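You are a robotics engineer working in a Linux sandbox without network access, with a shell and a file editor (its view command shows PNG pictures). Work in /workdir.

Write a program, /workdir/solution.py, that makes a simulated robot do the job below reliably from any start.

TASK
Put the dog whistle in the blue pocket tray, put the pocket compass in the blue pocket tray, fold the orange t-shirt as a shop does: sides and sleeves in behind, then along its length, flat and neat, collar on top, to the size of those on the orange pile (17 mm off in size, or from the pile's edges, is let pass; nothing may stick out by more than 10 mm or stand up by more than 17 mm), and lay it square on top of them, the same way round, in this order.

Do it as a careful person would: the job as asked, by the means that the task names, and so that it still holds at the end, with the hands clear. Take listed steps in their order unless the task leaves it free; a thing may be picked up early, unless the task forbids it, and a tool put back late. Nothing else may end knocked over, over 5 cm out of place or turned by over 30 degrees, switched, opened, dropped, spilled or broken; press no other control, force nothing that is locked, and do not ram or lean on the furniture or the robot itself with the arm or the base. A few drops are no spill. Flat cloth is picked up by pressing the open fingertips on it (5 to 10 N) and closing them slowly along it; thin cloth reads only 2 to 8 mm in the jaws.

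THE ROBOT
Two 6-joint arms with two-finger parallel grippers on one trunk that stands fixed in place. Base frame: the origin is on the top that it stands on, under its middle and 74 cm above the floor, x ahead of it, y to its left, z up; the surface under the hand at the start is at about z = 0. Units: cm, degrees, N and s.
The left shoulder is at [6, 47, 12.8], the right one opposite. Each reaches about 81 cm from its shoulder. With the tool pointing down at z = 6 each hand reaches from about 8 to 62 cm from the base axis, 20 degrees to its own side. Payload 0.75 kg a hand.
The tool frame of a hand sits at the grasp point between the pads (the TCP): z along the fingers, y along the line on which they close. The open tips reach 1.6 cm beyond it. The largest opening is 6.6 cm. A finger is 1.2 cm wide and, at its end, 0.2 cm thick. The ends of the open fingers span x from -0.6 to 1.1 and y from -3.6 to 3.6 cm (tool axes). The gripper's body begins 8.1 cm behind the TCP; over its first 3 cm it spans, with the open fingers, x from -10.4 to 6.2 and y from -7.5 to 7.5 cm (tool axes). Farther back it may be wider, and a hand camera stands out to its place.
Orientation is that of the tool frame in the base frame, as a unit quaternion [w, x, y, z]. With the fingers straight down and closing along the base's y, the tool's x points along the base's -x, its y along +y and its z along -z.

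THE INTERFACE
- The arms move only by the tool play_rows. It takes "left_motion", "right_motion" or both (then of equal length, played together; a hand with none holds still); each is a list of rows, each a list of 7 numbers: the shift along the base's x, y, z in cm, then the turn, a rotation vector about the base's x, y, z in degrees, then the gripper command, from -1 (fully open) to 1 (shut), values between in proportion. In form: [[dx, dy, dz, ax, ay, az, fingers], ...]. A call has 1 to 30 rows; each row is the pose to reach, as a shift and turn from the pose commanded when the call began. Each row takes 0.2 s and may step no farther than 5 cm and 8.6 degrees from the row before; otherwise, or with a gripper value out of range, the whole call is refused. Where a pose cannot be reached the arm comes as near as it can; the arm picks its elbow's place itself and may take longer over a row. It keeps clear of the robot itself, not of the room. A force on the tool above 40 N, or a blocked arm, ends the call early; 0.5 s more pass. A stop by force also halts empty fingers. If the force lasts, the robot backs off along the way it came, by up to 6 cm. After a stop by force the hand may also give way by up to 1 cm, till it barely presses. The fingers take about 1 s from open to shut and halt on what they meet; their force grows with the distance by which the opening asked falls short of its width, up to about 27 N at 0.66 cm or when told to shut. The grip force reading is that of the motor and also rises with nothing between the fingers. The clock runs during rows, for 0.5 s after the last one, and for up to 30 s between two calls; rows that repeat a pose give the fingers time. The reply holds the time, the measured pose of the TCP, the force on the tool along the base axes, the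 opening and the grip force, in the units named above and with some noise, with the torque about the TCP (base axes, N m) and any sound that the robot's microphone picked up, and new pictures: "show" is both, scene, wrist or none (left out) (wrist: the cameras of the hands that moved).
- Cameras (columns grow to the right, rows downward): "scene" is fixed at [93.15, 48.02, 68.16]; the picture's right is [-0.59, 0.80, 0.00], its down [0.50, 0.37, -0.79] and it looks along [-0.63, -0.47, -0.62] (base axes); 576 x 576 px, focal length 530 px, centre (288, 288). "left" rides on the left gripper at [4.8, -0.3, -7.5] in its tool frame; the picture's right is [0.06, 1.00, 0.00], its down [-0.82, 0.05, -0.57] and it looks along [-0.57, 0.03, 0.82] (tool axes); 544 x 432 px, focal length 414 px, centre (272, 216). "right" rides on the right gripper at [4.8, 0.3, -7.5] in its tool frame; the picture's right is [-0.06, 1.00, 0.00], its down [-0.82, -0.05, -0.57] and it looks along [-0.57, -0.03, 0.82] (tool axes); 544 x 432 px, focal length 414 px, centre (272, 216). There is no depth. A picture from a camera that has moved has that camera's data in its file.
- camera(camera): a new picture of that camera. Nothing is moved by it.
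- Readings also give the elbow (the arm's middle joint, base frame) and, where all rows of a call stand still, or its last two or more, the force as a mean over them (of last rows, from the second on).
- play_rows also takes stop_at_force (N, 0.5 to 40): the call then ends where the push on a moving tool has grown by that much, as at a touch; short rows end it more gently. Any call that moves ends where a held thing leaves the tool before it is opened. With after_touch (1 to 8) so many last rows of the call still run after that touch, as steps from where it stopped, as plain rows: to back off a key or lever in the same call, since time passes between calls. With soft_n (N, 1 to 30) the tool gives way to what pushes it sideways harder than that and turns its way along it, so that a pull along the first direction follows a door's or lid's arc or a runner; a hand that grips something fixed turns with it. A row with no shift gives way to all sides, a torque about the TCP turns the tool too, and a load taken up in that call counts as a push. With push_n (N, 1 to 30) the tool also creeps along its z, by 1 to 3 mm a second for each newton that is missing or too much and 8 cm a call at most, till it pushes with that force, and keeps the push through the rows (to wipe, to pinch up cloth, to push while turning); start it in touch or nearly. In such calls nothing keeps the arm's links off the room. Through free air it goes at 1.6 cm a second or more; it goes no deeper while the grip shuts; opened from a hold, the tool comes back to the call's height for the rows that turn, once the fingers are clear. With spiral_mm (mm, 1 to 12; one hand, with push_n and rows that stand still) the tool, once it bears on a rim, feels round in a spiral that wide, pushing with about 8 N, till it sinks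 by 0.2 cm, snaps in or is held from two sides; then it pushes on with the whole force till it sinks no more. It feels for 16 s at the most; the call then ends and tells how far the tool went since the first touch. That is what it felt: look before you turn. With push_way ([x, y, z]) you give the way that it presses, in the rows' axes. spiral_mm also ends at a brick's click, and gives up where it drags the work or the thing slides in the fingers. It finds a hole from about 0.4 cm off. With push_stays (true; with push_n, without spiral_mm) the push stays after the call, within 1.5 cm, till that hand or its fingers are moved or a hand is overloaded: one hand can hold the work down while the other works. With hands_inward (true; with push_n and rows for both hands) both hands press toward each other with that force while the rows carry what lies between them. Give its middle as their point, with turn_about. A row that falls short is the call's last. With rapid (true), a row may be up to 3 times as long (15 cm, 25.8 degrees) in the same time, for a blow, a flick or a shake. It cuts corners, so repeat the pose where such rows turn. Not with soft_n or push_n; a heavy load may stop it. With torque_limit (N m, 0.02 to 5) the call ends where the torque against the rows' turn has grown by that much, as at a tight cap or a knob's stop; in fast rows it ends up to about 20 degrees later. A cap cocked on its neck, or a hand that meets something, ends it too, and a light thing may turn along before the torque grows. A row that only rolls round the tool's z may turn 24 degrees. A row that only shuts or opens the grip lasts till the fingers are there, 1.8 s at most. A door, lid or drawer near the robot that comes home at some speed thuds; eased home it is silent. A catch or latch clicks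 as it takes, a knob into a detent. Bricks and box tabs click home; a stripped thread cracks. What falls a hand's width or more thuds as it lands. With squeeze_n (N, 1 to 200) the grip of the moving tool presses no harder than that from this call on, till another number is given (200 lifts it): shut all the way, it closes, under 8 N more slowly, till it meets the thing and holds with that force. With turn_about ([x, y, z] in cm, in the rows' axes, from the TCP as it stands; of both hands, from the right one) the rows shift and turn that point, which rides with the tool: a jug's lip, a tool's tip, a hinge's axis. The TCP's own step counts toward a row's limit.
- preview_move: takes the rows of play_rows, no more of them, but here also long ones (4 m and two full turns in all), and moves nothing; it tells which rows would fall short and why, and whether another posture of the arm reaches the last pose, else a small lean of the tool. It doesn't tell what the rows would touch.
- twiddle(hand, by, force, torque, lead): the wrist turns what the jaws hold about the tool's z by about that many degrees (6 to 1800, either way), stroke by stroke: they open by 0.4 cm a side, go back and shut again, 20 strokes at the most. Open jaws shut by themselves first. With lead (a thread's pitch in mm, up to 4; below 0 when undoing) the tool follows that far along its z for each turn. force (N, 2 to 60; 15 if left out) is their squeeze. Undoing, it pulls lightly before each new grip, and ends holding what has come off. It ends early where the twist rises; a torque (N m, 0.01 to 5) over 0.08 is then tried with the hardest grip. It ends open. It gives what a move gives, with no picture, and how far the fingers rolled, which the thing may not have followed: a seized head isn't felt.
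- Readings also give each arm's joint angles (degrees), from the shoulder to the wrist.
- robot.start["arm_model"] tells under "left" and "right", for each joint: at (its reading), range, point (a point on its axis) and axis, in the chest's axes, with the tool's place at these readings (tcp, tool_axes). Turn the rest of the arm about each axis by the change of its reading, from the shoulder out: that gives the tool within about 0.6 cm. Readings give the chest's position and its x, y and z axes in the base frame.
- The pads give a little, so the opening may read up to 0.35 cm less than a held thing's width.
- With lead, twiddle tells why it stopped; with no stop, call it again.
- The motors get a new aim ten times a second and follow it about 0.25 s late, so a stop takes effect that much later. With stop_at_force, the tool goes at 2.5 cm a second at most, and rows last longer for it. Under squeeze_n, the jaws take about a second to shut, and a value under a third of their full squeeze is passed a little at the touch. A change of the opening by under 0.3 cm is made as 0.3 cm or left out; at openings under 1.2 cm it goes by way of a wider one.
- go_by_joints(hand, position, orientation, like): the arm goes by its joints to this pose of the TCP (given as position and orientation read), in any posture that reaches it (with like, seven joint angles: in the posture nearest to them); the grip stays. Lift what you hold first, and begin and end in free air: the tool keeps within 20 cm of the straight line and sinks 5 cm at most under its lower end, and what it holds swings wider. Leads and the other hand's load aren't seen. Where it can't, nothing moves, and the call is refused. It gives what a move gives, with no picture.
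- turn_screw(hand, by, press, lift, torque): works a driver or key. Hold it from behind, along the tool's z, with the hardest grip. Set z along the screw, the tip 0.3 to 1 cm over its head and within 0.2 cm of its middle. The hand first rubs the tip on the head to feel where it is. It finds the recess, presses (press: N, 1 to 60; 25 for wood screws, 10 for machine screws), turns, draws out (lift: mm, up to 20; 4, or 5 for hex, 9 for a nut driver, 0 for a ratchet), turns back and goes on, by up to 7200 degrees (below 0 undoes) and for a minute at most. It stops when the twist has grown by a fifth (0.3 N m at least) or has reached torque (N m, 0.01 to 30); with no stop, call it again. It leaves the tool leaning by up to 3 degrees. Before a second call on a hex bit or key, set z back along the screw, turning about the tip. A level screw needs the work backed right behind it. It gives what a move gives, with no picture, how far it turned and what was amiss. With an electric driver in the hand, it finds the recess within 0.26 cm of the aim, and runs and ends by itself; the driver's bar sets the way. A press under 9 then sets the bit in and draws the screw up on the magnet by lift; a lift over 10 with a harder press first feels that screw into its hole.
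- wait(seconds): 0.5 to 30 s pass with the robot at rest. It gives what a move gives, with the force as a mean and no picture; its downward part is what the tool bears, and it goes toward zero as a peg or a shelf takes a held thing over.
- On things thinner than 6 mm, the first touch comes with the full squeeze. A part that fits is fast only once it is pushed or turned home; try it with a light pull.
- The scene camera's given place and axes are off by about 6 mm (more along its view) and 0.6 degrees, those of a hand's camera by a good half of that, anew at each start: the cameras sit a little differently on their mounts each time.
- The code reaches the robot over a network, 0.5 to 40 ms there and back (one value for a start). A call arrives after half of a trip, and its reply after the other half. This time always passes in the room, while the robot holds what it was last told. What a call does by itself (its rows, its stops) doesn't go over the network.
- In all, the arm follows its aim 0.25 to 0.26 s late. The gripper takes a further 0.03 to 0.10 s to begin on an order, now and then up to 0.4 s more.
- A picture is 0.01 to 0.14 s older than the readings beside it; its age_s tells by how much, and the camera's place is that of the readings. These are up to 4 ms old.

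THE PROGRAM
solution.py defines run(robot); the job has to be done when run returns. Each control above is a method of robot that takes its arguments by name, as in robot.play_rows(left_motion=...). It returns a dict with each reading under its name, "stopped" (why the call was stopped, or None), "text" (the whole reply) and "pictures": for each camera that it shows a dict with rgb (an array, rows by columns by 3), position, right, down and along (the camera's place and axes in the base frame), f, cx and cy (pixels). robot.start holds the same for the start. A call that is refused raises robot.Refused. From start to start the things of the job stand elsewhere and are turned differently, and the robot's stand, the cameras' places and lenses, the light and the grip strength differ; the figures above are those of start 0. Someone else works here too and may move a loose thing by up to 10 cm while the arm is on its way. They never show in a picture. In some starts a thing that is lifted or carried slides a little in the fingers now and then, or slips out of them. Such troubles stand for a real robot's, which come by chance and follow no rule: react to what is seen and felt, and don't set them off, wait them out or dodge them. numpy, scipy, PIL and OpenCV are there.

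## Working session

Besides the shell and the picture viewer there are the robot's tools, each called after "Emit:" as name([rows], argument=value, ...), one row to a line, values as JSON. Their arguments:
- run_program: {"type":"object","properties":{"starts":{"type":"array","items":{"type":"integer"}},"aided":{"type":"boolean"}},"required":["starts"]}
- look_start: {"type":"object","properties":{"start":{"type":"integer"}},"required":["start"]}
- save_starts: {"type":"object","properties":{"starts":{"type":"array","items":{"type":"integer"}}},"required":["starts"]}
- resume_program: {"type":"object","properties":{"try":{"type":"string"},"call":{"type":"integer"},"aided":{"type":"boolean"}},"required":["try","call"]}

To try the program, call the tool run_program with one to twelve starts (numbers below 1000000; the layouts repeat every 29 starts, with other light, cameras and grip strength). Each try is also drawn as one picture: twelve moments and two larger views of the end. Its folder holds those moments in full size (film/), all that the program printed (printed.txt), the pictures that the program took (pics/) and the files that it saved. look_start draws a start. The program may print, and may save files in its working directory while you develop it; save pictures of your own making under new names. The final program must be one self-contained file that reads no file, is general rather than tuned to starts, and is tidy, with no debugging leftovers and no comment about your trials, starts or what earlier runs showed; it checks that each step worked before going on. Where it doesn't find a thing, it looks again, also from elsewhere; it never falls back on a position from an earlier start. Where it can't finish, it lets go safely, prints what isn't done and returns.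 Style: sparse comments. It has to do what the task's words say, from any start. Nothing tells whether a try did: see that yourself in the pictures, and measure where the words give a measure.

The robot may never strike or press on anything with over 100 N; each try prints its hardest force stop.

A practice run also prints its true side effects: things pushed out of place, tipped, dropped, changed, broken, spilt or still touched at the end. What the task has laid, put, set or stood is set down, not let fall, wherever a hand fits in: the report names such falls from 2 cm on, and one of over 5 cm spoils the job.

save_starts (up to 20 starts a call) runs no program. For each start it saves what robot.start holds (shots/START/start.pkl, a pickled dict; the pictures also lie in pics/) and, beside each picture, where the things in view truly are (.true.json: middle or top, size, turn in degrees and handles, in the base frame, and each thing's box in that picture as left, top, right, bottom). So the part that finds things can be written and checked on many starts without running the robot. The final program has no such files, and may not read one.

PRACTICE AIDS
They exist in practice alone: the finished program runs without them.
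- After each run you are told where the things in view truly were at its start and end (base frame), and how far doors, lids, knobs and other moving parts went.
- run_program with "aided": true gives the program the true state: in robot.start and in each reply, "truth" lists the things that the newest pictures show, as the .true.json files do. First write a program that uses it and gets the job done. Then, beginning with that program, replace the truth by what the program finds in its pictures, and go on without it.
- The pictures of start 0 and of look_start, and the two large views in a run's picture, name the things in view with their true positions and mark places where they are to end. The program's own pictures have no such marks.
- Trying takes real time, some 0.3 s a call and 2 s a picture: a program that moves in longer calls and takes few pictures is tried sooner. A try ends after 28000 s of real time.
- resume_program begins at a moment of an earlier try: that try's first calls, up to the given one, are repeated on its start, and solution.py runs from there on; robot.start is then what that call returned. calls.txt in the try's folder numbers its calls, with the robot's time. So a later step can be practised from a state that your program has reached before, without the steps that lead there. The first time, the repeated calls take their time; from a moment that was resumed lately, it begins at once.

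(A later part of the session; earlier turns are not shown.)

```bash
cd /workdir; ls; wc -l dev/*.py
```

```text
dev
dev_022
dev_024
dev_027
old
pics
runs
shots
solution.py
start0
tools
view
  133 dev/arms.py
  163 dev/cal.py
  197 dev/cloth.py
  221 dev/core.py
  139 dev/dev.py
   28 dev/e23.py
   17 dev/e25.py
   14 dev/e26.py
   51 dev/exp.py
  229 dev/flat.py
  205 dev/fold.py
   92 dev/job.py
  164 dev/pile.py
   46 dev/resume.py
   91 dev/see.py
  143 dev/shirt.py
  217 dev/things.py
 2150 total
```

```bash
cd /workdir/dev; cat core.py cal.py arms.py
```

```text
from dataclasses import dataclass, replace
from itertools import permutations, product

import cv2
import numpy as np
from scipy import ndimage, optimize
from scipy.spatial import cKDTree
from scipy.spatial.transform import Rotation as Rot

HANDS = ("left", "right")
SHOULDER = {"left": np.array([6.0, 47.0, 12.8]), "right": np.array([6.0, -47.0, 12.8])}
UP = np.array([0.0, 0.0, 1.0])
OPEN = 6.6


def vec(*v):
    return np.array(v, float)


def norm(v):
    return float(np.linalg.norm(v))


def unit(v):
    return np.asarray(v, float) / (norm(v) + 1e-12)


def cross(a, b):
    return vec(a[1] * b[2] - a[2] * b[1], a[2] * b[0] - a[0] * b[2], a[0] * b[1] - a[1] * b[0])


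def angle(y, x):
    return float(np.degrees(np.arctan2(y, x)))


def heading(v):
    return angle(v[1], v[0])


def turned(rotvec):
    return cv2.Rodrigues(np.radians(np.asarray(rotvec, float)))[0]


def turn_of(matrix):
    return np.degrees(cv2.Rodrigues(matrix)[0].ravel())


def along(deg):
    return vec(np.cos(np.radians(deg)), np.sin(np.radians(deg)))


def left_of(v):
    return vec(-v[1], v[0])


def wrap(a, period=360.0):
    return (a + period / 2) % period - period / 2


def at(p, z):
    return vec(p[0], p[1], z)


def bearing(hand, p):
    return heading(np.asarray(p)[:2] - SHOULDER[hand][:2])


@dataclass(frozen=True)
class Pose:
    """Fingers down with the camera facing `yaw`, then the tips leant by the vector `lean` (degrees)."""
    p: np.ndarray
    yaw: float
    lean: np.ndarray
    gap: float

    def axes(self):
        return turned((self.lean[1], -self.lean[0], 0)) @ turned((0, 0, self.yaw)) * (-1, 1, -1)

    def but(self, **changes):
        return replace(self, **changes)

    def to(self, p, z=None):
        return replace(self, p=np.asarray(p, float) if z is None else at(p, z))

    def up(self, dz):
        return self.to(self.p + dz * UP)

    def blend(self, other, t):
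        return Pose(*(a + (b - a) * t for a, b in zip((self.p, self.yaw, self.lean, self.gap),
                                                      (other.p, other.yaw, other.lean, other.gap))))


def apart(a, b):
    return max(norm(b.p - a.p), 0.55 * np.hypot(b.yaw - a.yaw, norm(b.lean - a.lean)))


def pose_from(hand, p, axes, gap):
    z = axes[:, 2]
    lean = unit(z[:2]) * angle(norm(z[:2]), -z[2])
    yaw = heading(turned((-lean[1], lean[0], 0)) @ -axes[:, 0])
    pose = Pose(np.asarray(p, float), yaw, lean, gap)
    return pose.but(yaw=yaw + 360 * round(joints(hand, pose)[5] / 360))


def skeleton(hand, p, z):
    """Elbow, wrist, the shoulder's and elbow's axis, the forearm's direction and the wrist's hinge."""
    w = p - 20.0 * z - SHOULDER[hand]
    d, out = norm(w), unit(at(w, 0))
    upper = np.arctan2(w @ out, w[2]) - np.arccos(np.clip((d * d + 36.4) / (61.2 * d), -1, 1))
    elbow = 30.6 * (np.sin(upper) * out + np.cos(upper) * UP)
    fore = unit(w - elbow)
    return elbow, w, vec(-out[1], out[0], 0), fore, unit(cross(fore, z))


def joints(hand, pose):
    """Shoulder-to-wrist distance and the five joint angles after the waist."""
    _, y, z = pose.axes().T
    elbow, w, side, fore, hinge = skeleton(hand, pose.p, z)
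    out = cross(side, UP)
    shoulder, wound = angle(elbow @ out, elbow[2]) - 11.2, heading(w) - pose.yaw
    return (norm(w), shoulder, angle(fore @ out, fore[2]) - shoulder, angle(cross(side, hinge) @ fore, side @ hinge),
            angle(norm(cross(fore, z)), fore @ z), wound + wrap(angle(cross(hinge, y) @ z, hinge @ y) - wound))


def posture(hand, pose):
    return vec(bearing(hand, pose.p - 20 * pose.axes()[:, 2]), *joints(hand, pose)[1:])


def bent(hand, p, axes, offsets):
    """Turn the six joints on by `offsets` from the posture that has the tool at p; gives the turn and the new p."""
    elbow, wrist, side, fore, hinge = skeleton(hand, p, axes[:, 2])
    total, p = np.eye(3), p - SHOULDER[hand]
    for axis, pivot, by in zip((axes[:, 2], hinge, fore, side, side, UP), (wrist, wrist, wrist, elbow, 0, 0), offsets[::-1]):
        step = turned(axis * by)
        total, p = step @ total, pivot + step @ (p - pivot)
    return total, p + SHOULDER[hand]


BALLS = np.array([(0, 0, -3), (-7, 0, -12), (0, -4, -11), (0, 4, -11), (4, 0, -9), (-2, 0, -16)])
RADII = np.r_[4, 4.5, 4.5, 4.5, 3.5, 5, [4] * 10]
BODY = np.array([(-10.4, 0, -8.1), (6.2, 0, -8.1), *product((-2, 2), (-7.5, 7.5), [-8.1])])


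def bulk(hand, pose):
    """The centres of balls that cover the hand and the arm."""
    axes = pose.axes()
    elbow, wrist = skeleton(hand, pose.p, axes[:, 2])[:2]
    arm = np.vstack([wrist + np.outer(np.arange(6) / 5, elbow - wrist), np.outer(np.arange(4) / 3, elbow)])
    return np.vstack([pose.p + BALLS @ axes.T, SHOULDER[hand] + arm])


def cramp(hand, pose):
    """How much nearer than it should the hand comes to the trunk, and to its own arm's base."""
    palm = pose.p - 8 * pose.axes()[:, 2]
    return (RADII + 3.5 - np.hypot(*bulk(hand, pose).T[:2])).max(), min(19.8 - norm((palm - SHOULDER[hand])[:2]), 27 - palm[2])


def strain(hand, pose):
    """Zero or less where the arm takes the pose with some room to spare."""
    d, shoulder, elbow, twist, bend, roll = joints(hand, pose)
    axes = pose.axes()
    overhang = norm((pose.p - 20 * axes[:, 2] - SHOULDER[hand])[:2])
    lowest = pose.p[2] + (BODY @ axes[2]).min()
    return max(4 * max(cramp(hand, pose)), 4 * (d - 58.5), shoulder - 64, -95 - shoulder, elbow - 160, abs(twist) - 85,
               bend - 116, 12 - bend, abs(roll) - 164, 4 * (9 - overhang), 4 * (1.2 - lowest))


def room(poses):
    """The clearance between the two arms."""
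    a, b = (bulk(h, poses[h]) for h in HANDS)
    return (np.linalg.norm(a[:, None] - b, axis=-1) - RADII[:, None] - RADII).min()


def eased(hand, pose, most=80.0):
    """The pose with the least further lean, outward or inward, that the arm can take."""
    if strain(hand, pose) <= 0:
        return pose
    out = along(bearing(hand, pose.p))
    best = (np.inf, pose)
    for extra in sorted(np.arange(-40, most, 2.0), key=abs):
        tried = pose.but(lean=pose.lean + extra * out)
        s = strain(hand, tried)
        if s <= 0:
            return tried
        best = min(best, (s, tried), key=lambda b: b[0])
    return best[1]


def unwound(hand, pose):
    roll = joints(hand, pose)[5]
    return pose.but(yaw=pose.yaw + roll - np.clip(roll, -165, 165))


def facing(hand, p, yaw=None, gap=OPEN, lean=(0.0, 0.0), period=360.0):
    b = bearing(hand, p)
    return eased(hand, Pose(np.asarray(p, float), b if yaw is None else b + wrap(yaw - b, period), vec(*lean), gap))


LENS = vec(4.8, 0, -7.5)
SIGHT = unit(vec(-0.53, 0, 0.85))


def view_pose(hand, target, distance, near, slants=(0, 10, 20, 30), sides=(-40, 0, 40)):
    """A pose from which the hand's camera looks at target, as steeply and as close to `near` as can be."""
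    best = (np.inf, None)
    b = bearing(hand, target)
    for slant in slants:
        for side in (0,) if slant == 0 else sides:
            ray = at(np.sin(np.radians(slant)) * along(b + side), -np.cos(np.radians(slant)))
            base = turned(unit(cross(SIGHT, ray)) * angle(norm(cross(SIGHT, ray)), SIGHT @ ray))
            for spin in range(0, 360, 15):
                axes = turned(spin * ray) @ base
                pose = pose_from(hand, at(target, 0) - distance * ray - axes @ LENS, axes, OPEN)
                cost = 20 * max(0, strain(hand, pose)) + slant + 0.05 * abs(pose.yaw - near.yaw) + 0.2 * abs(joints(hand, pose)[3])
                best = min(best, (cost, pose), key=lambda c: c[0])
    return best[1]


def tool_reading(reply, hand):
    w, x, y, z = reply[hand + "_orientation"]
    return vec(*reply[hand + "_position"]), Rot.from_quat([x, y, z, w]).as_matrix()

CELL = 0.25
CORNER = vec(-10, -75)
GRID = CORNER + CELL * np.stack(np.mgrid[:320, :600], -1)


def blur(image, sigma):
    return cv2.GaussianBlur(np.asarray(image, np.float32), (0, 0), sigma)


def disc(radius):
    return cv2.getStructuringElement(cv2.MORPH_ELLIPSE, (2 * radius + 1,) * 2)


def grown(mask, by):
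    return (cv2.dilate if by > 0 else cv2.erode)(mask.astype(np.uint8), disc(abs(by))) > 0


@dataclass(frozen=True)
class Camera:
    p: np.ndarray
    axes: np.ndarray
    f: float
    centre: np.ndarray

    def pixel(self, points, z=None):
        if z is not None:
            points = np.concatenate([points, np.full(np.shape(points)[:-1] + (1,), z)], -1)
        q = (points - self.p) @ self.axes
        return self.centre + self.f * q[..., :2] / np.maximum(q[..., 2:], 1e-3)

    def ground(self, pixels, z=0.0):
        ray = (np.asarray(pixels) - self.centre) / self.f @ self.axes[:, :2].T + self.axes[:, 2]
        return self.p[:2] + ray[..., :2] * (z - self.p[2]) / np.minimum(ray[..., 2:], -1e-3)

    def plan(self, image, z=0.0):
        """The image laid on the table's grid, as if all in it were at height z."""
        u = np.clip(self.pixel(GRID, z), -9, 9999).astype(np.float32)
        return cv2.remap(np.asarray(image, np.float32), u[..., 0], u[..., 1], cv2.INTER_LINEAR)


class Shot:
    def __init__(self, name, reply):
        pic = reply["pictures"][name]
        self.name, self.rgb = name, np.asarray(pic["rgb"])
        self.given = Camera(vec(*pic["position"]), np.array([pic["right"], pic["down"], pic["along"]], float).T,
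                            pic["f"], vec(pic["cx"], pic["cy"]) - 0.5)
        self.cam = self.given
        self.tool = tool_reading(reply, name) if name in HANDS else None
        light = np.log(blur(self.rgb, 1.2) + 4)
        self.grey = light.mean(-1)
        self.tint = light[..., ::2] - light[..., 1:2]
        spot = self.given.ground(np.stack(np.mgrid[:self.rgb.shape[0], :self.rgb.shape[1]][::-1], -1))
        likely = (np.abs(spot - (25, 0)) < (25, 50)).all(-1) & (np.abs(self.tint).max(-1) < 0.3) & (self.grey > 4.1)
        if likely.sum() > 500:
            self.tint -= np.median(self.tint[likely], 0)
        self.grey -= np.median(self.grey[likely]) if likely.sum() > 500 else 5.0

    def bare(self):
        smooth = np.hypot(*np.gradient(blur(self.grey, 1.5))) < 0.012
        return grown((np.linalg.norm(self.tint, axis=-1) < 0.06) & (np.abs(self.grey) < 0.35) & smooth, -3)

    def orange(self):
        red, blue = np.moveaxis(self.tint, -1, 0)
        glaring = (self.rgb[..., 0] > 250) & (red > 0.27) & (blue < -0.55)
        sure = grown(grown(glaring | (red > 0.48) & (blue < -0.25) & (red > -0.38 * blue) & (self.grey > -1.7), -1), 1)
        return sure | (grown(sure, 3) & (red - blue > 0.62) & (blue < -0.15))

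    def printed(self):
        red, blue = np.moveaxis(self.tint, -1, 0)
        return grown(grown((red < 0.4) & (blue < -0.25) & (self.grey < -0.65) & (self.grey > -1.5), -1), 1)

    def cloth(self):
        orange = self.orange()
        return ndimage.binary_fill_holes(ndimage.binary_propagation(orange, mask=orange | grown(self.printed(), 1) & grown(orange, 14)))

    def blue(self):
        return grown(grown((self.tint[..., 1] - self.tint[..., 0] > 0.55) & (self.tint[..., 1] > 0.2), -2), 2)

    def brass(self):
        return (self.tint[..., 1] < -0.4) & (self.tint[..., 0] < -0.36 * self.tint[..., 1])

    def dark(self):
        return (self.grey < -0.45) & (self.tint[..., 1] > -0.25) & ~grown(self.orange() | self.blue(), 2)

    def hidden(self):
        """Fingers and arms: whatever is dark and runs out of the picture, and the picture's rim."""
        rim = np.pad(np.zeros(np.subtract(self.grey.shape, 2), bool), 1, constant_values=True)
        black = (self.grey < -1.35) & ~grown(self.orange() | self.blue(), 2)
        parts = ndimage.label((self.dark() & (self.grey < -0.7)) | black | rim)[0]
        return grown(parts == parts[0, 0], 4)


class Calibration:
    """Joint offsets and camera mounts, found by making the table's grain agree between pictures."""
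    SLOT = {"scene": slice(0, 6), "left": slice(6, 18), "right": slice(18, 30)}
    SPREAD = vec(*[0.5] * 6, *[1, 0.5, 0.5, 3, 1.5, 2.5, 0.22, 0.22, 0.22, 0.25, 0.25, 0.25] * 2)

    def __init__(self):
        self.errors = np.zeros(30)
        self.doubt = np.diag(self.SPREAD ** 2)

    def offsets(self, hand):
        return self.errors[self.SLOT[hand]][:6]

    def camera(self, shot, errors=None):
        e, cam = (self.errors if errors is None else errors)[self.SLOT[shot.name]], shot.given
        if shot.tool is None:
            return replace(cam, p=cam.p + e[:3], axes=turned(e[3:]) @ cam.axes)
        p, axes = shot.tool
        turn, tip = bent(shot.name, p, axes, e[:6])
        return replace(cam, p=tip + turn @ (cam.p - p + axes @ e[6:9]), axes=turn @ turned(axes @ e[9:]) @ cam.axes)

    def grain(self, shot):
        cam = self.camera(shot)
        mask = (cam.plan(shot.bare()) > 0.99).astype(np.float32)
        grey = cam.plan(blur(shot.grey, max(0.3, 0.4 * CELL * cam.f / cam.p[2]))) * mask
        fine, coarse = (blur(grey, s / CELL) / (blur(mask, s / CELL) + 1e-6) for s in (0.35, 1.5))
        mask = grown(mask, -3).astype(np.float32)
        band = (fine - coarse) * mask
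        spread = np.sqrt(blur(band ** 2, 3 / CELL) / (blur(mask, 3 / CELL) + 1e-6))
        return np.clip(band / (spread + 5e-4), -2.5, 2.5), mask

    @staticmethod
    def matches(first, second, half, reach):
        (a, mask_a), (b, mask_b) = first, second
        shared = cv2.blur(mask_a * mask_b, (2 * half + 1,) * 2)
        edge, found = half + reach, []
        for i, j in edge + (half + 4) * np.argwhere(shared[edge:-edge:half + 4, edge:-edge:half + 4] > 0.65):
            near, far = np.s_[i - half:i + half + 1, j - half:j + half + 1], np.s_[i - edge:i + edge + 1, j - edge:j + edge + 1]
            both, power_a, power_b = (cv2.matchTemplate(big, small, cv2.TM_CCORR) for big, small in (
                (b[far], a[near]), (mask_b[far], a[near] ** 2), (b[far] ** 2, mask_a[near])))
            score = both / np.sqrt(np.maximum(power_a * power_b, (1.2 * half) ** 4))
            p, q = np.unravel_index(score.argmax(), score.shape)
            if score[p, q] > 0.5 and 0 < min(p, q) and max(p, q) < 2 * reach:
                peak = [0.5 * (s[0] - s[2]) / (s[0] - 2 * s[1] + s[2]) for s in (score[p - 1:p + 2, q], score[p, q - 1:q + 2])]
                found.append((GRID[i, j], GRID[i, j] + CELL * (vec(p, q) - reach + peak)))
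        return np.array(found)

    def fit(self, shots):
        for half, reach, scales in ((22, 24, (4, 2, 1)), (20, 14, (1, 0.5)), (16, 6, (0.4, 0.2)), (16, 3, (0.2, 0.15))):
            cams, grains = [self.camera(s) for s in shots], [self.grain(s) for s in shots]
            pairs = [(i, j, self.matches(grains[i], grains[j], half, reach)) for i in range(len(shots)) for j in range(i)]
            pairs = [(i, j, cams[i].pixel(m[:, 0], 0), cams[j].pixel(m[:, 1], 0)) for i, j, m in pairs if len(m)]
            if not pairs:
                return

            def misfit(errors):
                now = [self.camera(s, errors) for s in shots]
                return np.vstack([now[i].ground(u) - now[j].ground(v) for i, j, u, v in pairs])

            for scale in np.repeat(scales, 2):
                off = misfit(self.errors)
                weight = np.repeat(1 / (1.5 * scale * (1 + (off ** 2).sum(1) / (2 * scale) ** 2)), 2)
                slope = np.stack([(misfit(self.errors + d) - off).ravel() * weight for d in 1e-3 * np.eye(30)], 1) * 1e3
                self.doubt = np.linalg.inv(slope.T @ slope + np.diag(self.SPREAD ** -2))
                self.errors = self.errors - self.doubt @ (slope.T @ (off.ravel() * weight) + self.errors / self.SPREAD ** 2)

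    def tip_doubt(self, hand):
        pose = facing(hand, vec(32, 0.2 * SHOULDER[hand][1], 1))
        slope = np.stack([bent(hand, pose.p, pose.axes(), d)[1] - pose.p for d in np.eye(6)], 1)
        return np.sqrt(np.trace(slope @ self.doubt[self.SLOT[hand], self.SLOT[hand]][:6, :6] @ slope.T))


class Unfinished(Exception):
    """The job can't be carried on."""


class Mishap(Exception):
    """A step has gone wrong and can be tried again."""


class OutOfReach(Mishap):
    """A step was not begun, as the arms can't do it that way."""


class Arms:
    """Takes true poses and makes up for joint offsets, friction and sag."""
    FRICTION = vec(0.2, 0.8, 0.45, 0, 0, 0)
    SAG = vec(0, 1.5, 0, 0, 0, 0)

    def __init__(self, robot):
        self.robot, self.last, self.settled = robot, robot.start, True
        self.cal, self.obstacles = Calibration(), {}
        self.way = {h: np.zeros(6) for h in HANDS}
        self.trim = {h: np.zeros(3) for h in HANDS}
        self.aim = {h: self.read(h, min(OPEN, self.gap(h))) for h in HANDS}
        self.sent = {h: self.order(h, self.aim[h]) for h in HANDS}

    def clock(self):
        return self.last["clock"]

    def gap(self, hand):
        return self.last[hand + "_grip_width"]

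    def read(self, hand, gap=0.0):
        p, axes = tool_reading(self.last, hand)
        turn, p = bent(hand, p, axes, self.cal.offsets(hand))
        return pose_from(hand, p, turn @ axes, gap)

    def order(self, hand, pose):
        axes = pose.axes()
        turn, p = bent(hand, pose.p, axes, self.FRICTION * self.way[hand] - self.SAG - self.cal.offsets(hand))
        return p + self.trim[hand], turn @ axes

    def calibrate(self, shots):
        before = {h: self.read(h) for h in HANDS}
        self.cal.fit(shots)
        for h, old in before.items():
            new = self.read(h, self.aim[h].gap)
            self.aim[h] = new.to(new.p + self.aim[h].p - old.p)
        for shot in shots:
            shot.cam = self.cal.camera(shot)

    def path(self, legs, pace):
        hands = [h for h in HANDS if any(h in leg for leg in legs)]
        now, rows = {h: self.aim[h] for h in hands}, []
        for leg in legs:
            goal = {h: leg.get(h, now[h]) for h in hands}
            n = max(leg.get("rows", 1), *(int(np.ceil(apart(now[h], goal[h]) / leg.get("pace", pace))) for h in hands))
            between = [{h: now[h].blend(goal[h], i / n) for h in hands} for i in range(1, n)]
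            rows += [{h: unwound(h, eased(h, unwound(h, q))) if strain(h, q) > 2 else q for h, q in row.items()} for row in between] + [goal]
            now = goal
        return rows

    def orders(self, poses, most):
        """Commands for the poses, with more put in wherever a step would be too long."""
        was, sent, rows = dict(self.aim), dict(self.sent), []
        for row in poses:
            for h, q in row.items():
                self.way[h] = np.clip(self.way[h] + posture(h, q) - posture(h, was[h]), -1, 1)
            new = {h: self.order(h, q) for h, q in row.items()}
            steps = {h: (new[h][0] - sent[h][0], turn_of(new[h][1] @ sent[h][1].T)) for h in row}
            n = 1 + int(max(max(norm(shift) / 4.95, norm(turn) / 8.5) for shift, turn in steps.values()) / most)
            rows += [{h: (sent[h][0] + shift * i / n, turned(turn * i / n) @ sent[h][1], row[h].gap)
                      for h, (shift, turn) in steps.items()} for i in range(1, n + 1)]
            was, sent = row, new
        return rows

    def play(self, rows, options):
        motions = {h + "_motion": [[*map(float, p - self.sent[h][0]), *map(float, turn_of(axes @ self.sent[h][1].T)),
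                                    float(np.clip(1 - 2 * gap / OPEN, -1, 1))] for p, axes, gap in (row[h] for row in rows)]
                   for h in rows[0]}
        try:
            self.last, self.settled = self.robot.play_rows(**motions, **options), False
        except self.robot.Refused as refusal:
            self.aim = {h: self.read(h, self.aim[h].gap) for h in HANDS}
            raise Mishap(f"a move was refused ({refusal})")
        self.sent.update({h: order[:2] for h, order in rows[-1].items()})
        return not (self.last["stopped"] or "out of reach" in self.last["text"])

    def move(self, *legs, pace=4.0, strict=True, **options):
        """Each leg maps hands to poses and may set its own "pace" (cm a row) or least number of "rows"."""
        poses = self.path(legs, pace)
        if min(room({**self.aim, **row}) for row in poses) < min(0.5, room(self.aim) - 0.5):
            raise Mishap("the arms would meet")
        rapid = max(leg.get("pace", pace) for leg in legs) > 5
        rows = self.orders(poses, 3 if rapid else 1)
        if rapid:
            options["rapid"] = True
        done = all(self.play(rows[i:i + 30], options) for i in range(0, len(rows), 30))
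        for h, pose in poses[-1].items():
            now = self.read(h, pose.gap)
            self.aim[h] = pose if done else now
            if self.last["stopped"]:
                self.sent[h], self.trim[h] = tool_reading(self.last, h), np.zeros(3)
            elif "push_n" in options:
                self.aim[h] = self.aim[h].to(now.p)
                p, axes = self.order(h, self.aim[h])
                self.sent[h] = p + 0.6 * axes[:, 2], axes
            elif not done:
                self.sent[h] = self.order(h, now)
            elif pose.p[2] > 4.5:
                self.trim[h] += np.clip(0.4 * (pose.p - now.p), -0.5, 0.5)
        if strict and not done and max(apart(self.aim[h], q) for h, q in poses[-1].items()) > 2.5:
            raise Mishap("an arm was stopped")

    def settle(self, hands, within=0.3, axes=(1, 1, 1)):
        for _ in range(3):
            off = {h: (self.aim[h].p - self.read(h).p) * axes for h in hands}
            if max(map(norm, off.values())) < within:
                return
            for h in hands:
                self.trim[h] += np.clip(off[h], -1.2, 1.2)
            self.play(self.orders([{h: self.aim[h] for h in hands}], 1), {})

    def go(self, *legs, strict=True):
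        self.move(*legs, pace=9.0, strict=strict)

    def look(self, name):
        if not self.settled:
            self.last, self.settled = self.robot.wait(seconds=0.5), True
        shot = Shot(name, {**self.last, **self.robot.camera(camera=name)})
        shot.cam = self.cal.camera(shot)
        return shot
```

```bash
cd /workdir/dev; cat fold.py
```

```text
# The strip's width at the chest and at the hem, which opens a little when the shirt is lifted.
WIDTHS = vec(17.8, 15.0)
LENGTH = 44.3
SHORT = 1.7
HALF_FOLDED = resampled(np.vstack([HALF, [(-WIDTHS[1] / 2, 43), (-WIDTHS[0] / 2, 2), (-5.4, 0), (-3, 1)]]))[:2]


def page_turn(start, end, rise=0.7, count=8):
    """A track over a fold line that rises at once, but not so high as to lift what stays on the table."""
    a = np.linspace(0, np.pi, count + 1)[1:]
    heights = rise * norm((end - start)[:2]) / 2 * np.sin(a) + 2.4 * np.sin(a) ** 0.5 * (1 - 0.7 * a / np.pi)
    return [start + 2 * UP, *(start + np.outer((1 - np.cos(a)) / 2, end - start) + np.outer(heights, UP))]


def mirrored(v, normal):
    return v - 2 * (v @ normal) * normal


def rotated(v, by):
    return norm(v) * along(heading(v) + by)


def turn_over(arms, grips, way, tracks, turn=0.0, lead=0, tilt=35, gap=1.8, stroke=2.0):
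    """Pinches the cloth and takes it along the tracks, so that it is flipped along `way` and turned by `turn`."""
    ends = {h: track[-1] for h, track in tracks.items()}
    poses = pinch_poses(arms, grips, turn, way, ends)
    if not poses:
        raise OutOfReach("the cloth is out of reach")
    turns = {h: turn - 2 * grips[h].askew(q, way) for h, q in poses.items()}
    inwards = {h: rotated(mirrored(grips[h].closing(q), way), turn) for h, q in poses.items()}
    final = release_poses(arms, ends, {h: q.yaw + turns[h] for h, q in poses.items()}, inwards, tilt)
    if not final:
        raise OutOfReach("the cloth's new place is out of reach")
    pinch(arms, grips, poses)
    legs = guided(arms, tracks, turns, {h: q.lean for h, q in final.items()}, lead)
    for stage in filter(None, (legs[:lead], legs[lead:])):
        arms.move(*stage, pace=3.2)
        arms.settle(poses, 0.4, (1, 1, 0))
        check_hold(arms, poses)
    let_go(arms, {h: -inward for h, inward in inwards.items()}, stroke, gap)


def sleeve_grip(sheet, lie, side):
    """A grip where the outline crosses a line that runs along the sleeve, a little inside its upper edge."""
    way = unit(CUFF - HALF[3])
    line = lie.place((HALF[3] + 2.5 * left_of(way) + np.outer(np.arange(0, 17, CELL), way)) * (side, 1))
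    on_cloth = np.flatnonzero(ndimage.map_coordinates(sheet.cells, ((line - CORNER) / CELL).T, order=0))
    if not len(on_cloth) or on_cloth[-1] * CELL < 3:
        points = sheet.outline(1)[0]
        across, down = side * lie.local(points)[:, 0], lie.local(points)[:, 1]
        return Grip(points[(across - 0.5 * np.abs(down - CUFF[1])).argmax()], -side * lie.axes()[0])
    return Grip(line[on_cloth[-1]], unit(line[0] - line[-1]))


def side_grips(sheet, lie, side):
    """Pairs of grips for the sleeve and the hem on one side: at the hem's corner, then farther up."""
    across, down = lie.axes() * [[side], [1]]
    hem = hem_of(sheet, lie, side)
    if hem is None:
        raise Mishap("the side does not lie flat")
    own = HANDS[int(across[1] < 0)]
    lower = [Grip(hem[0], -unit(across + down)), *(Grip(hem[0] - up * down, -across, 2.3) for up in (3.5, 5.5))]
    return [{own: sleeve_grip(sheet, lie, side), other(own): grip} for grip in lower]


def first_in_reach(step, choices):
    for choice in choices:
        try:
            return step(choice)
        except OutOfReach:
            continue
    raise Mishap("the cloth is out of reach")


def drawn_out(lie, grip):
    """Where on the pattern a grip holds: a sleeve that lies slack or turned back is longer than it looks."""
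    u, v = lie.local(grip.held())
    return vec(u + np.sign(u) * (np.clip(23.8 - abs(lie.local(grip.edge)[0]), -0.5, 2.6) if v < 28 else 0.0), v)


def side_track(start, lie, held, line):
    return page_turn(at(start, 0.3), at(lie.place((2 * line - held[0], held[1])), 1.0))


def fold_right(arms, site, sheet, lie):
    """Draws the shirt to the bench by its right side, and folds that side over the back."""
    goal = site.bench()
    pull = lie.place((0, 38))[1] - goal.top[1] > 1.5

    def track(grip, line):
        start, held = grip.held(), drawn_out(lie, grip)
        if not pull:
            return side_track(start, lie, held, line)
        end = goal.place(held + (1.1, 0))
        over = [at(p, max(p[2], 4.5 - i)) for i, p in enumerate(side_track(goal.place(held), goal, held, line)[2:])]
        return [at(start, 2.5), at(0.7 * start + 0.3 * end, 5), at(end, 5.5), *over]

    def fold(grips):
        tracks = {h: track(grip, line) for (h, grip), line in zip(grips.items(), (0, 0.5) - WIDTHS / 2)}
        turn_over(arms, grips, lie.axes()[0], tracks, wrap(180 - lie.turn) * pull, 3 * pull, stroke=1.2)

    first_in_reach(fold, side_grips(sheet, lie, -1))


def right_edge(sheet, lie):
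    """How far the cloth reaches to the right of the shirt's middle, at the chest and at the hem."""
    u, v = lie.local(GRID[sheet.cells]).T
    return [np.percentile(np.append(u[np.abs(v - down) < 3], 0), 0.3) for down in (12, 38)]


def as_half(sheet, site):
    """The shirt's place, if its right side is well folded."""
    lie = best_lie(sheet, HALF_FOLDED)
    hem = hem_of(sheet, lie, 1)
    if not hem or abs(wrap(lie.turn - 180)) > 15 or matched(lie, sheet, HALF_FOLDED) < 0.6:
        return None
    lie = centred(sheet, lie, lie.place((0, HEM[1])))
    widest = lie.local(GRID[sheet.cells])[:, 0].min()
    return lie if widest > -WIDTHS[0] / 2 - 2.3 and (np.abs(WIDTHS / 2 + right_edge(sheet, lie)) < 2.1).all() else None


def fold_left(arms, site, sheet, lie):
    """Folds the left side over the back, as far from the right edge as the shirt is to be wide."""
    lines = np.maximum(right_edge(sheet, lie) + WIDTHS + (0.3, 1.1), (7.6, 0))

    def fold(grips):
        tracks = {h: side_track(grip.held(), lie, drawn_out(lie, grip), line) for (h, grip), line in zip(grips.items(), lines)}
        turn_over(arms, grips, -lie.axes()[0], tracks, stroke=1.2)

    first_in_reach(fold, side_grips(sheet, lie, 1))


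def reach_of(sheet, box, aside=None, ahead=None):
    """The least and greatest extent of the cloth along the box at `aside`, or across it at `ahead`."""
    local = box.local(GRID[sheet.cells])
    k, place = (1, aside) if ahead is None else (0, ahead)
    run = local[np.abs(local[:, k] - place) < 1, 1 - k]
    return np.percentile(run, (0.5, 99.5)) if len(run) else vec(0, 0)


def as_oblong(sheet, length, widths):
    """The box along the middle of the cloth's collar end and pointing away from it, if the cloth fills it and is of this size."""
    box = box_round(GRID[sheet.cells])
    box = Box(box.centre, box.axis if abs(box.axis[0]) > 0.7 else left_of(box.axis), box.size).toward(vec(-1, 0))
    far = box.local(GRID[sheet.cells])[:, 0].min()
    hanging = box.point(far, 0)[0] > sheet.front - 2.5
    stations = far + np.linspace(3 if hanging else 4, 11 if hanging else 19, 8)
    slope, offset = np.polyfit(stations, [reach_of(sheet, box, ahead=a).mean() for a in stations], 1)
    box = Box(box.point(0, offset), rotated(box.axis, angle(slope, 1)), box.size)
    local = box.local(GRID[sheet.cells])
    near, width = reach_of(sheet, box, 0)[1], max(np.ptp(reach_of(sheet, box, ahead=a)) for a in np.arange(far + 1, -far))
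    seen = near - local[:, 0].min()
    whole = max(seen, length) if hanging else seen
    good = sheet.area > 0.81 * seen * width and whole < seen + 12 and abs(whole - length) < 2.6 and widths[0] < width < widths[1]
    return Box(box.point(near - whole / 2, 0), box.axis, vec(whole, width)) if good else None


def as_strip(sheet, site):
    return as_oblong(sheet, LENGTH, (16.0, 19.5))


def as_packet(sheet, site):
    return as_oblong(sheet, (LENGTH + SHORT) / 2 - 1, (16.4, 19.8))


def end_grips(sheet, box, inset, depth=3.0, **how):
    """Grips near both corners of the end that the box points to."""
    grips = {}
    for h, edge, side in zip(HANDS, reach_of(sheet, box, ahead=box.size[0] / 2 - 5), (1, -1)):
        aside = edge + inset * side
        grips[h] = Grip(box.point(reach_of(sheet, box, aside)[1], aside), -box.axis, depth, 10, **how)
    return grips


def fold_length(arms, site, sheet, strip):
    """Folds the hem up to the shoulders."""
    grips = end_grips(sheet, strip, 2.1)
    held = {h: strip.local(g.held()) for h, g in grips.items()}
    half = (held["right"][1] - held["left"][1]) / 2
    tracks = {h: page_turn(at(grips[h].held(), 0.3), at(strip.point(SHORT - held[h][0], side * half), 2.0)) for h, side in zip(HANDS, (-1, 1))}
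    turn_over(arms, grips, -strip.axis, tracks)


def fold_shirt(arms, site, sheet):
    """Folds the shirt on the table, and begins anew where a fold has come out badly."""
    folds, shapes = (fold_right, fold_left, fold_length), (as_spread, as_half, as_strip, as_packet)
    views = (64, 0.4, 22), (56, 1.0, 22), (46, 1.5, 12)
    while True:
        sheet, shape = flatten(arms, site, sheet)
        stage = tries = 0
        while shape and tries < 3:
            try:
                folds[stage](arms, site, sheet, shape)
            except Mishap:
                give_up_hold(arms)
            distance, z, down = views[stage]
            sheet = look_over(arms, site, site.bench().place((0, down)), distance, z)
            if shape := shapes[stage + 1](sheet, site):
                stage, tries = stage + 1, 0
                if stage == len(folds):
                    return sheet, shape
            else:
                shape, tries = shapes[stage](sheet, site), tries + 1
```

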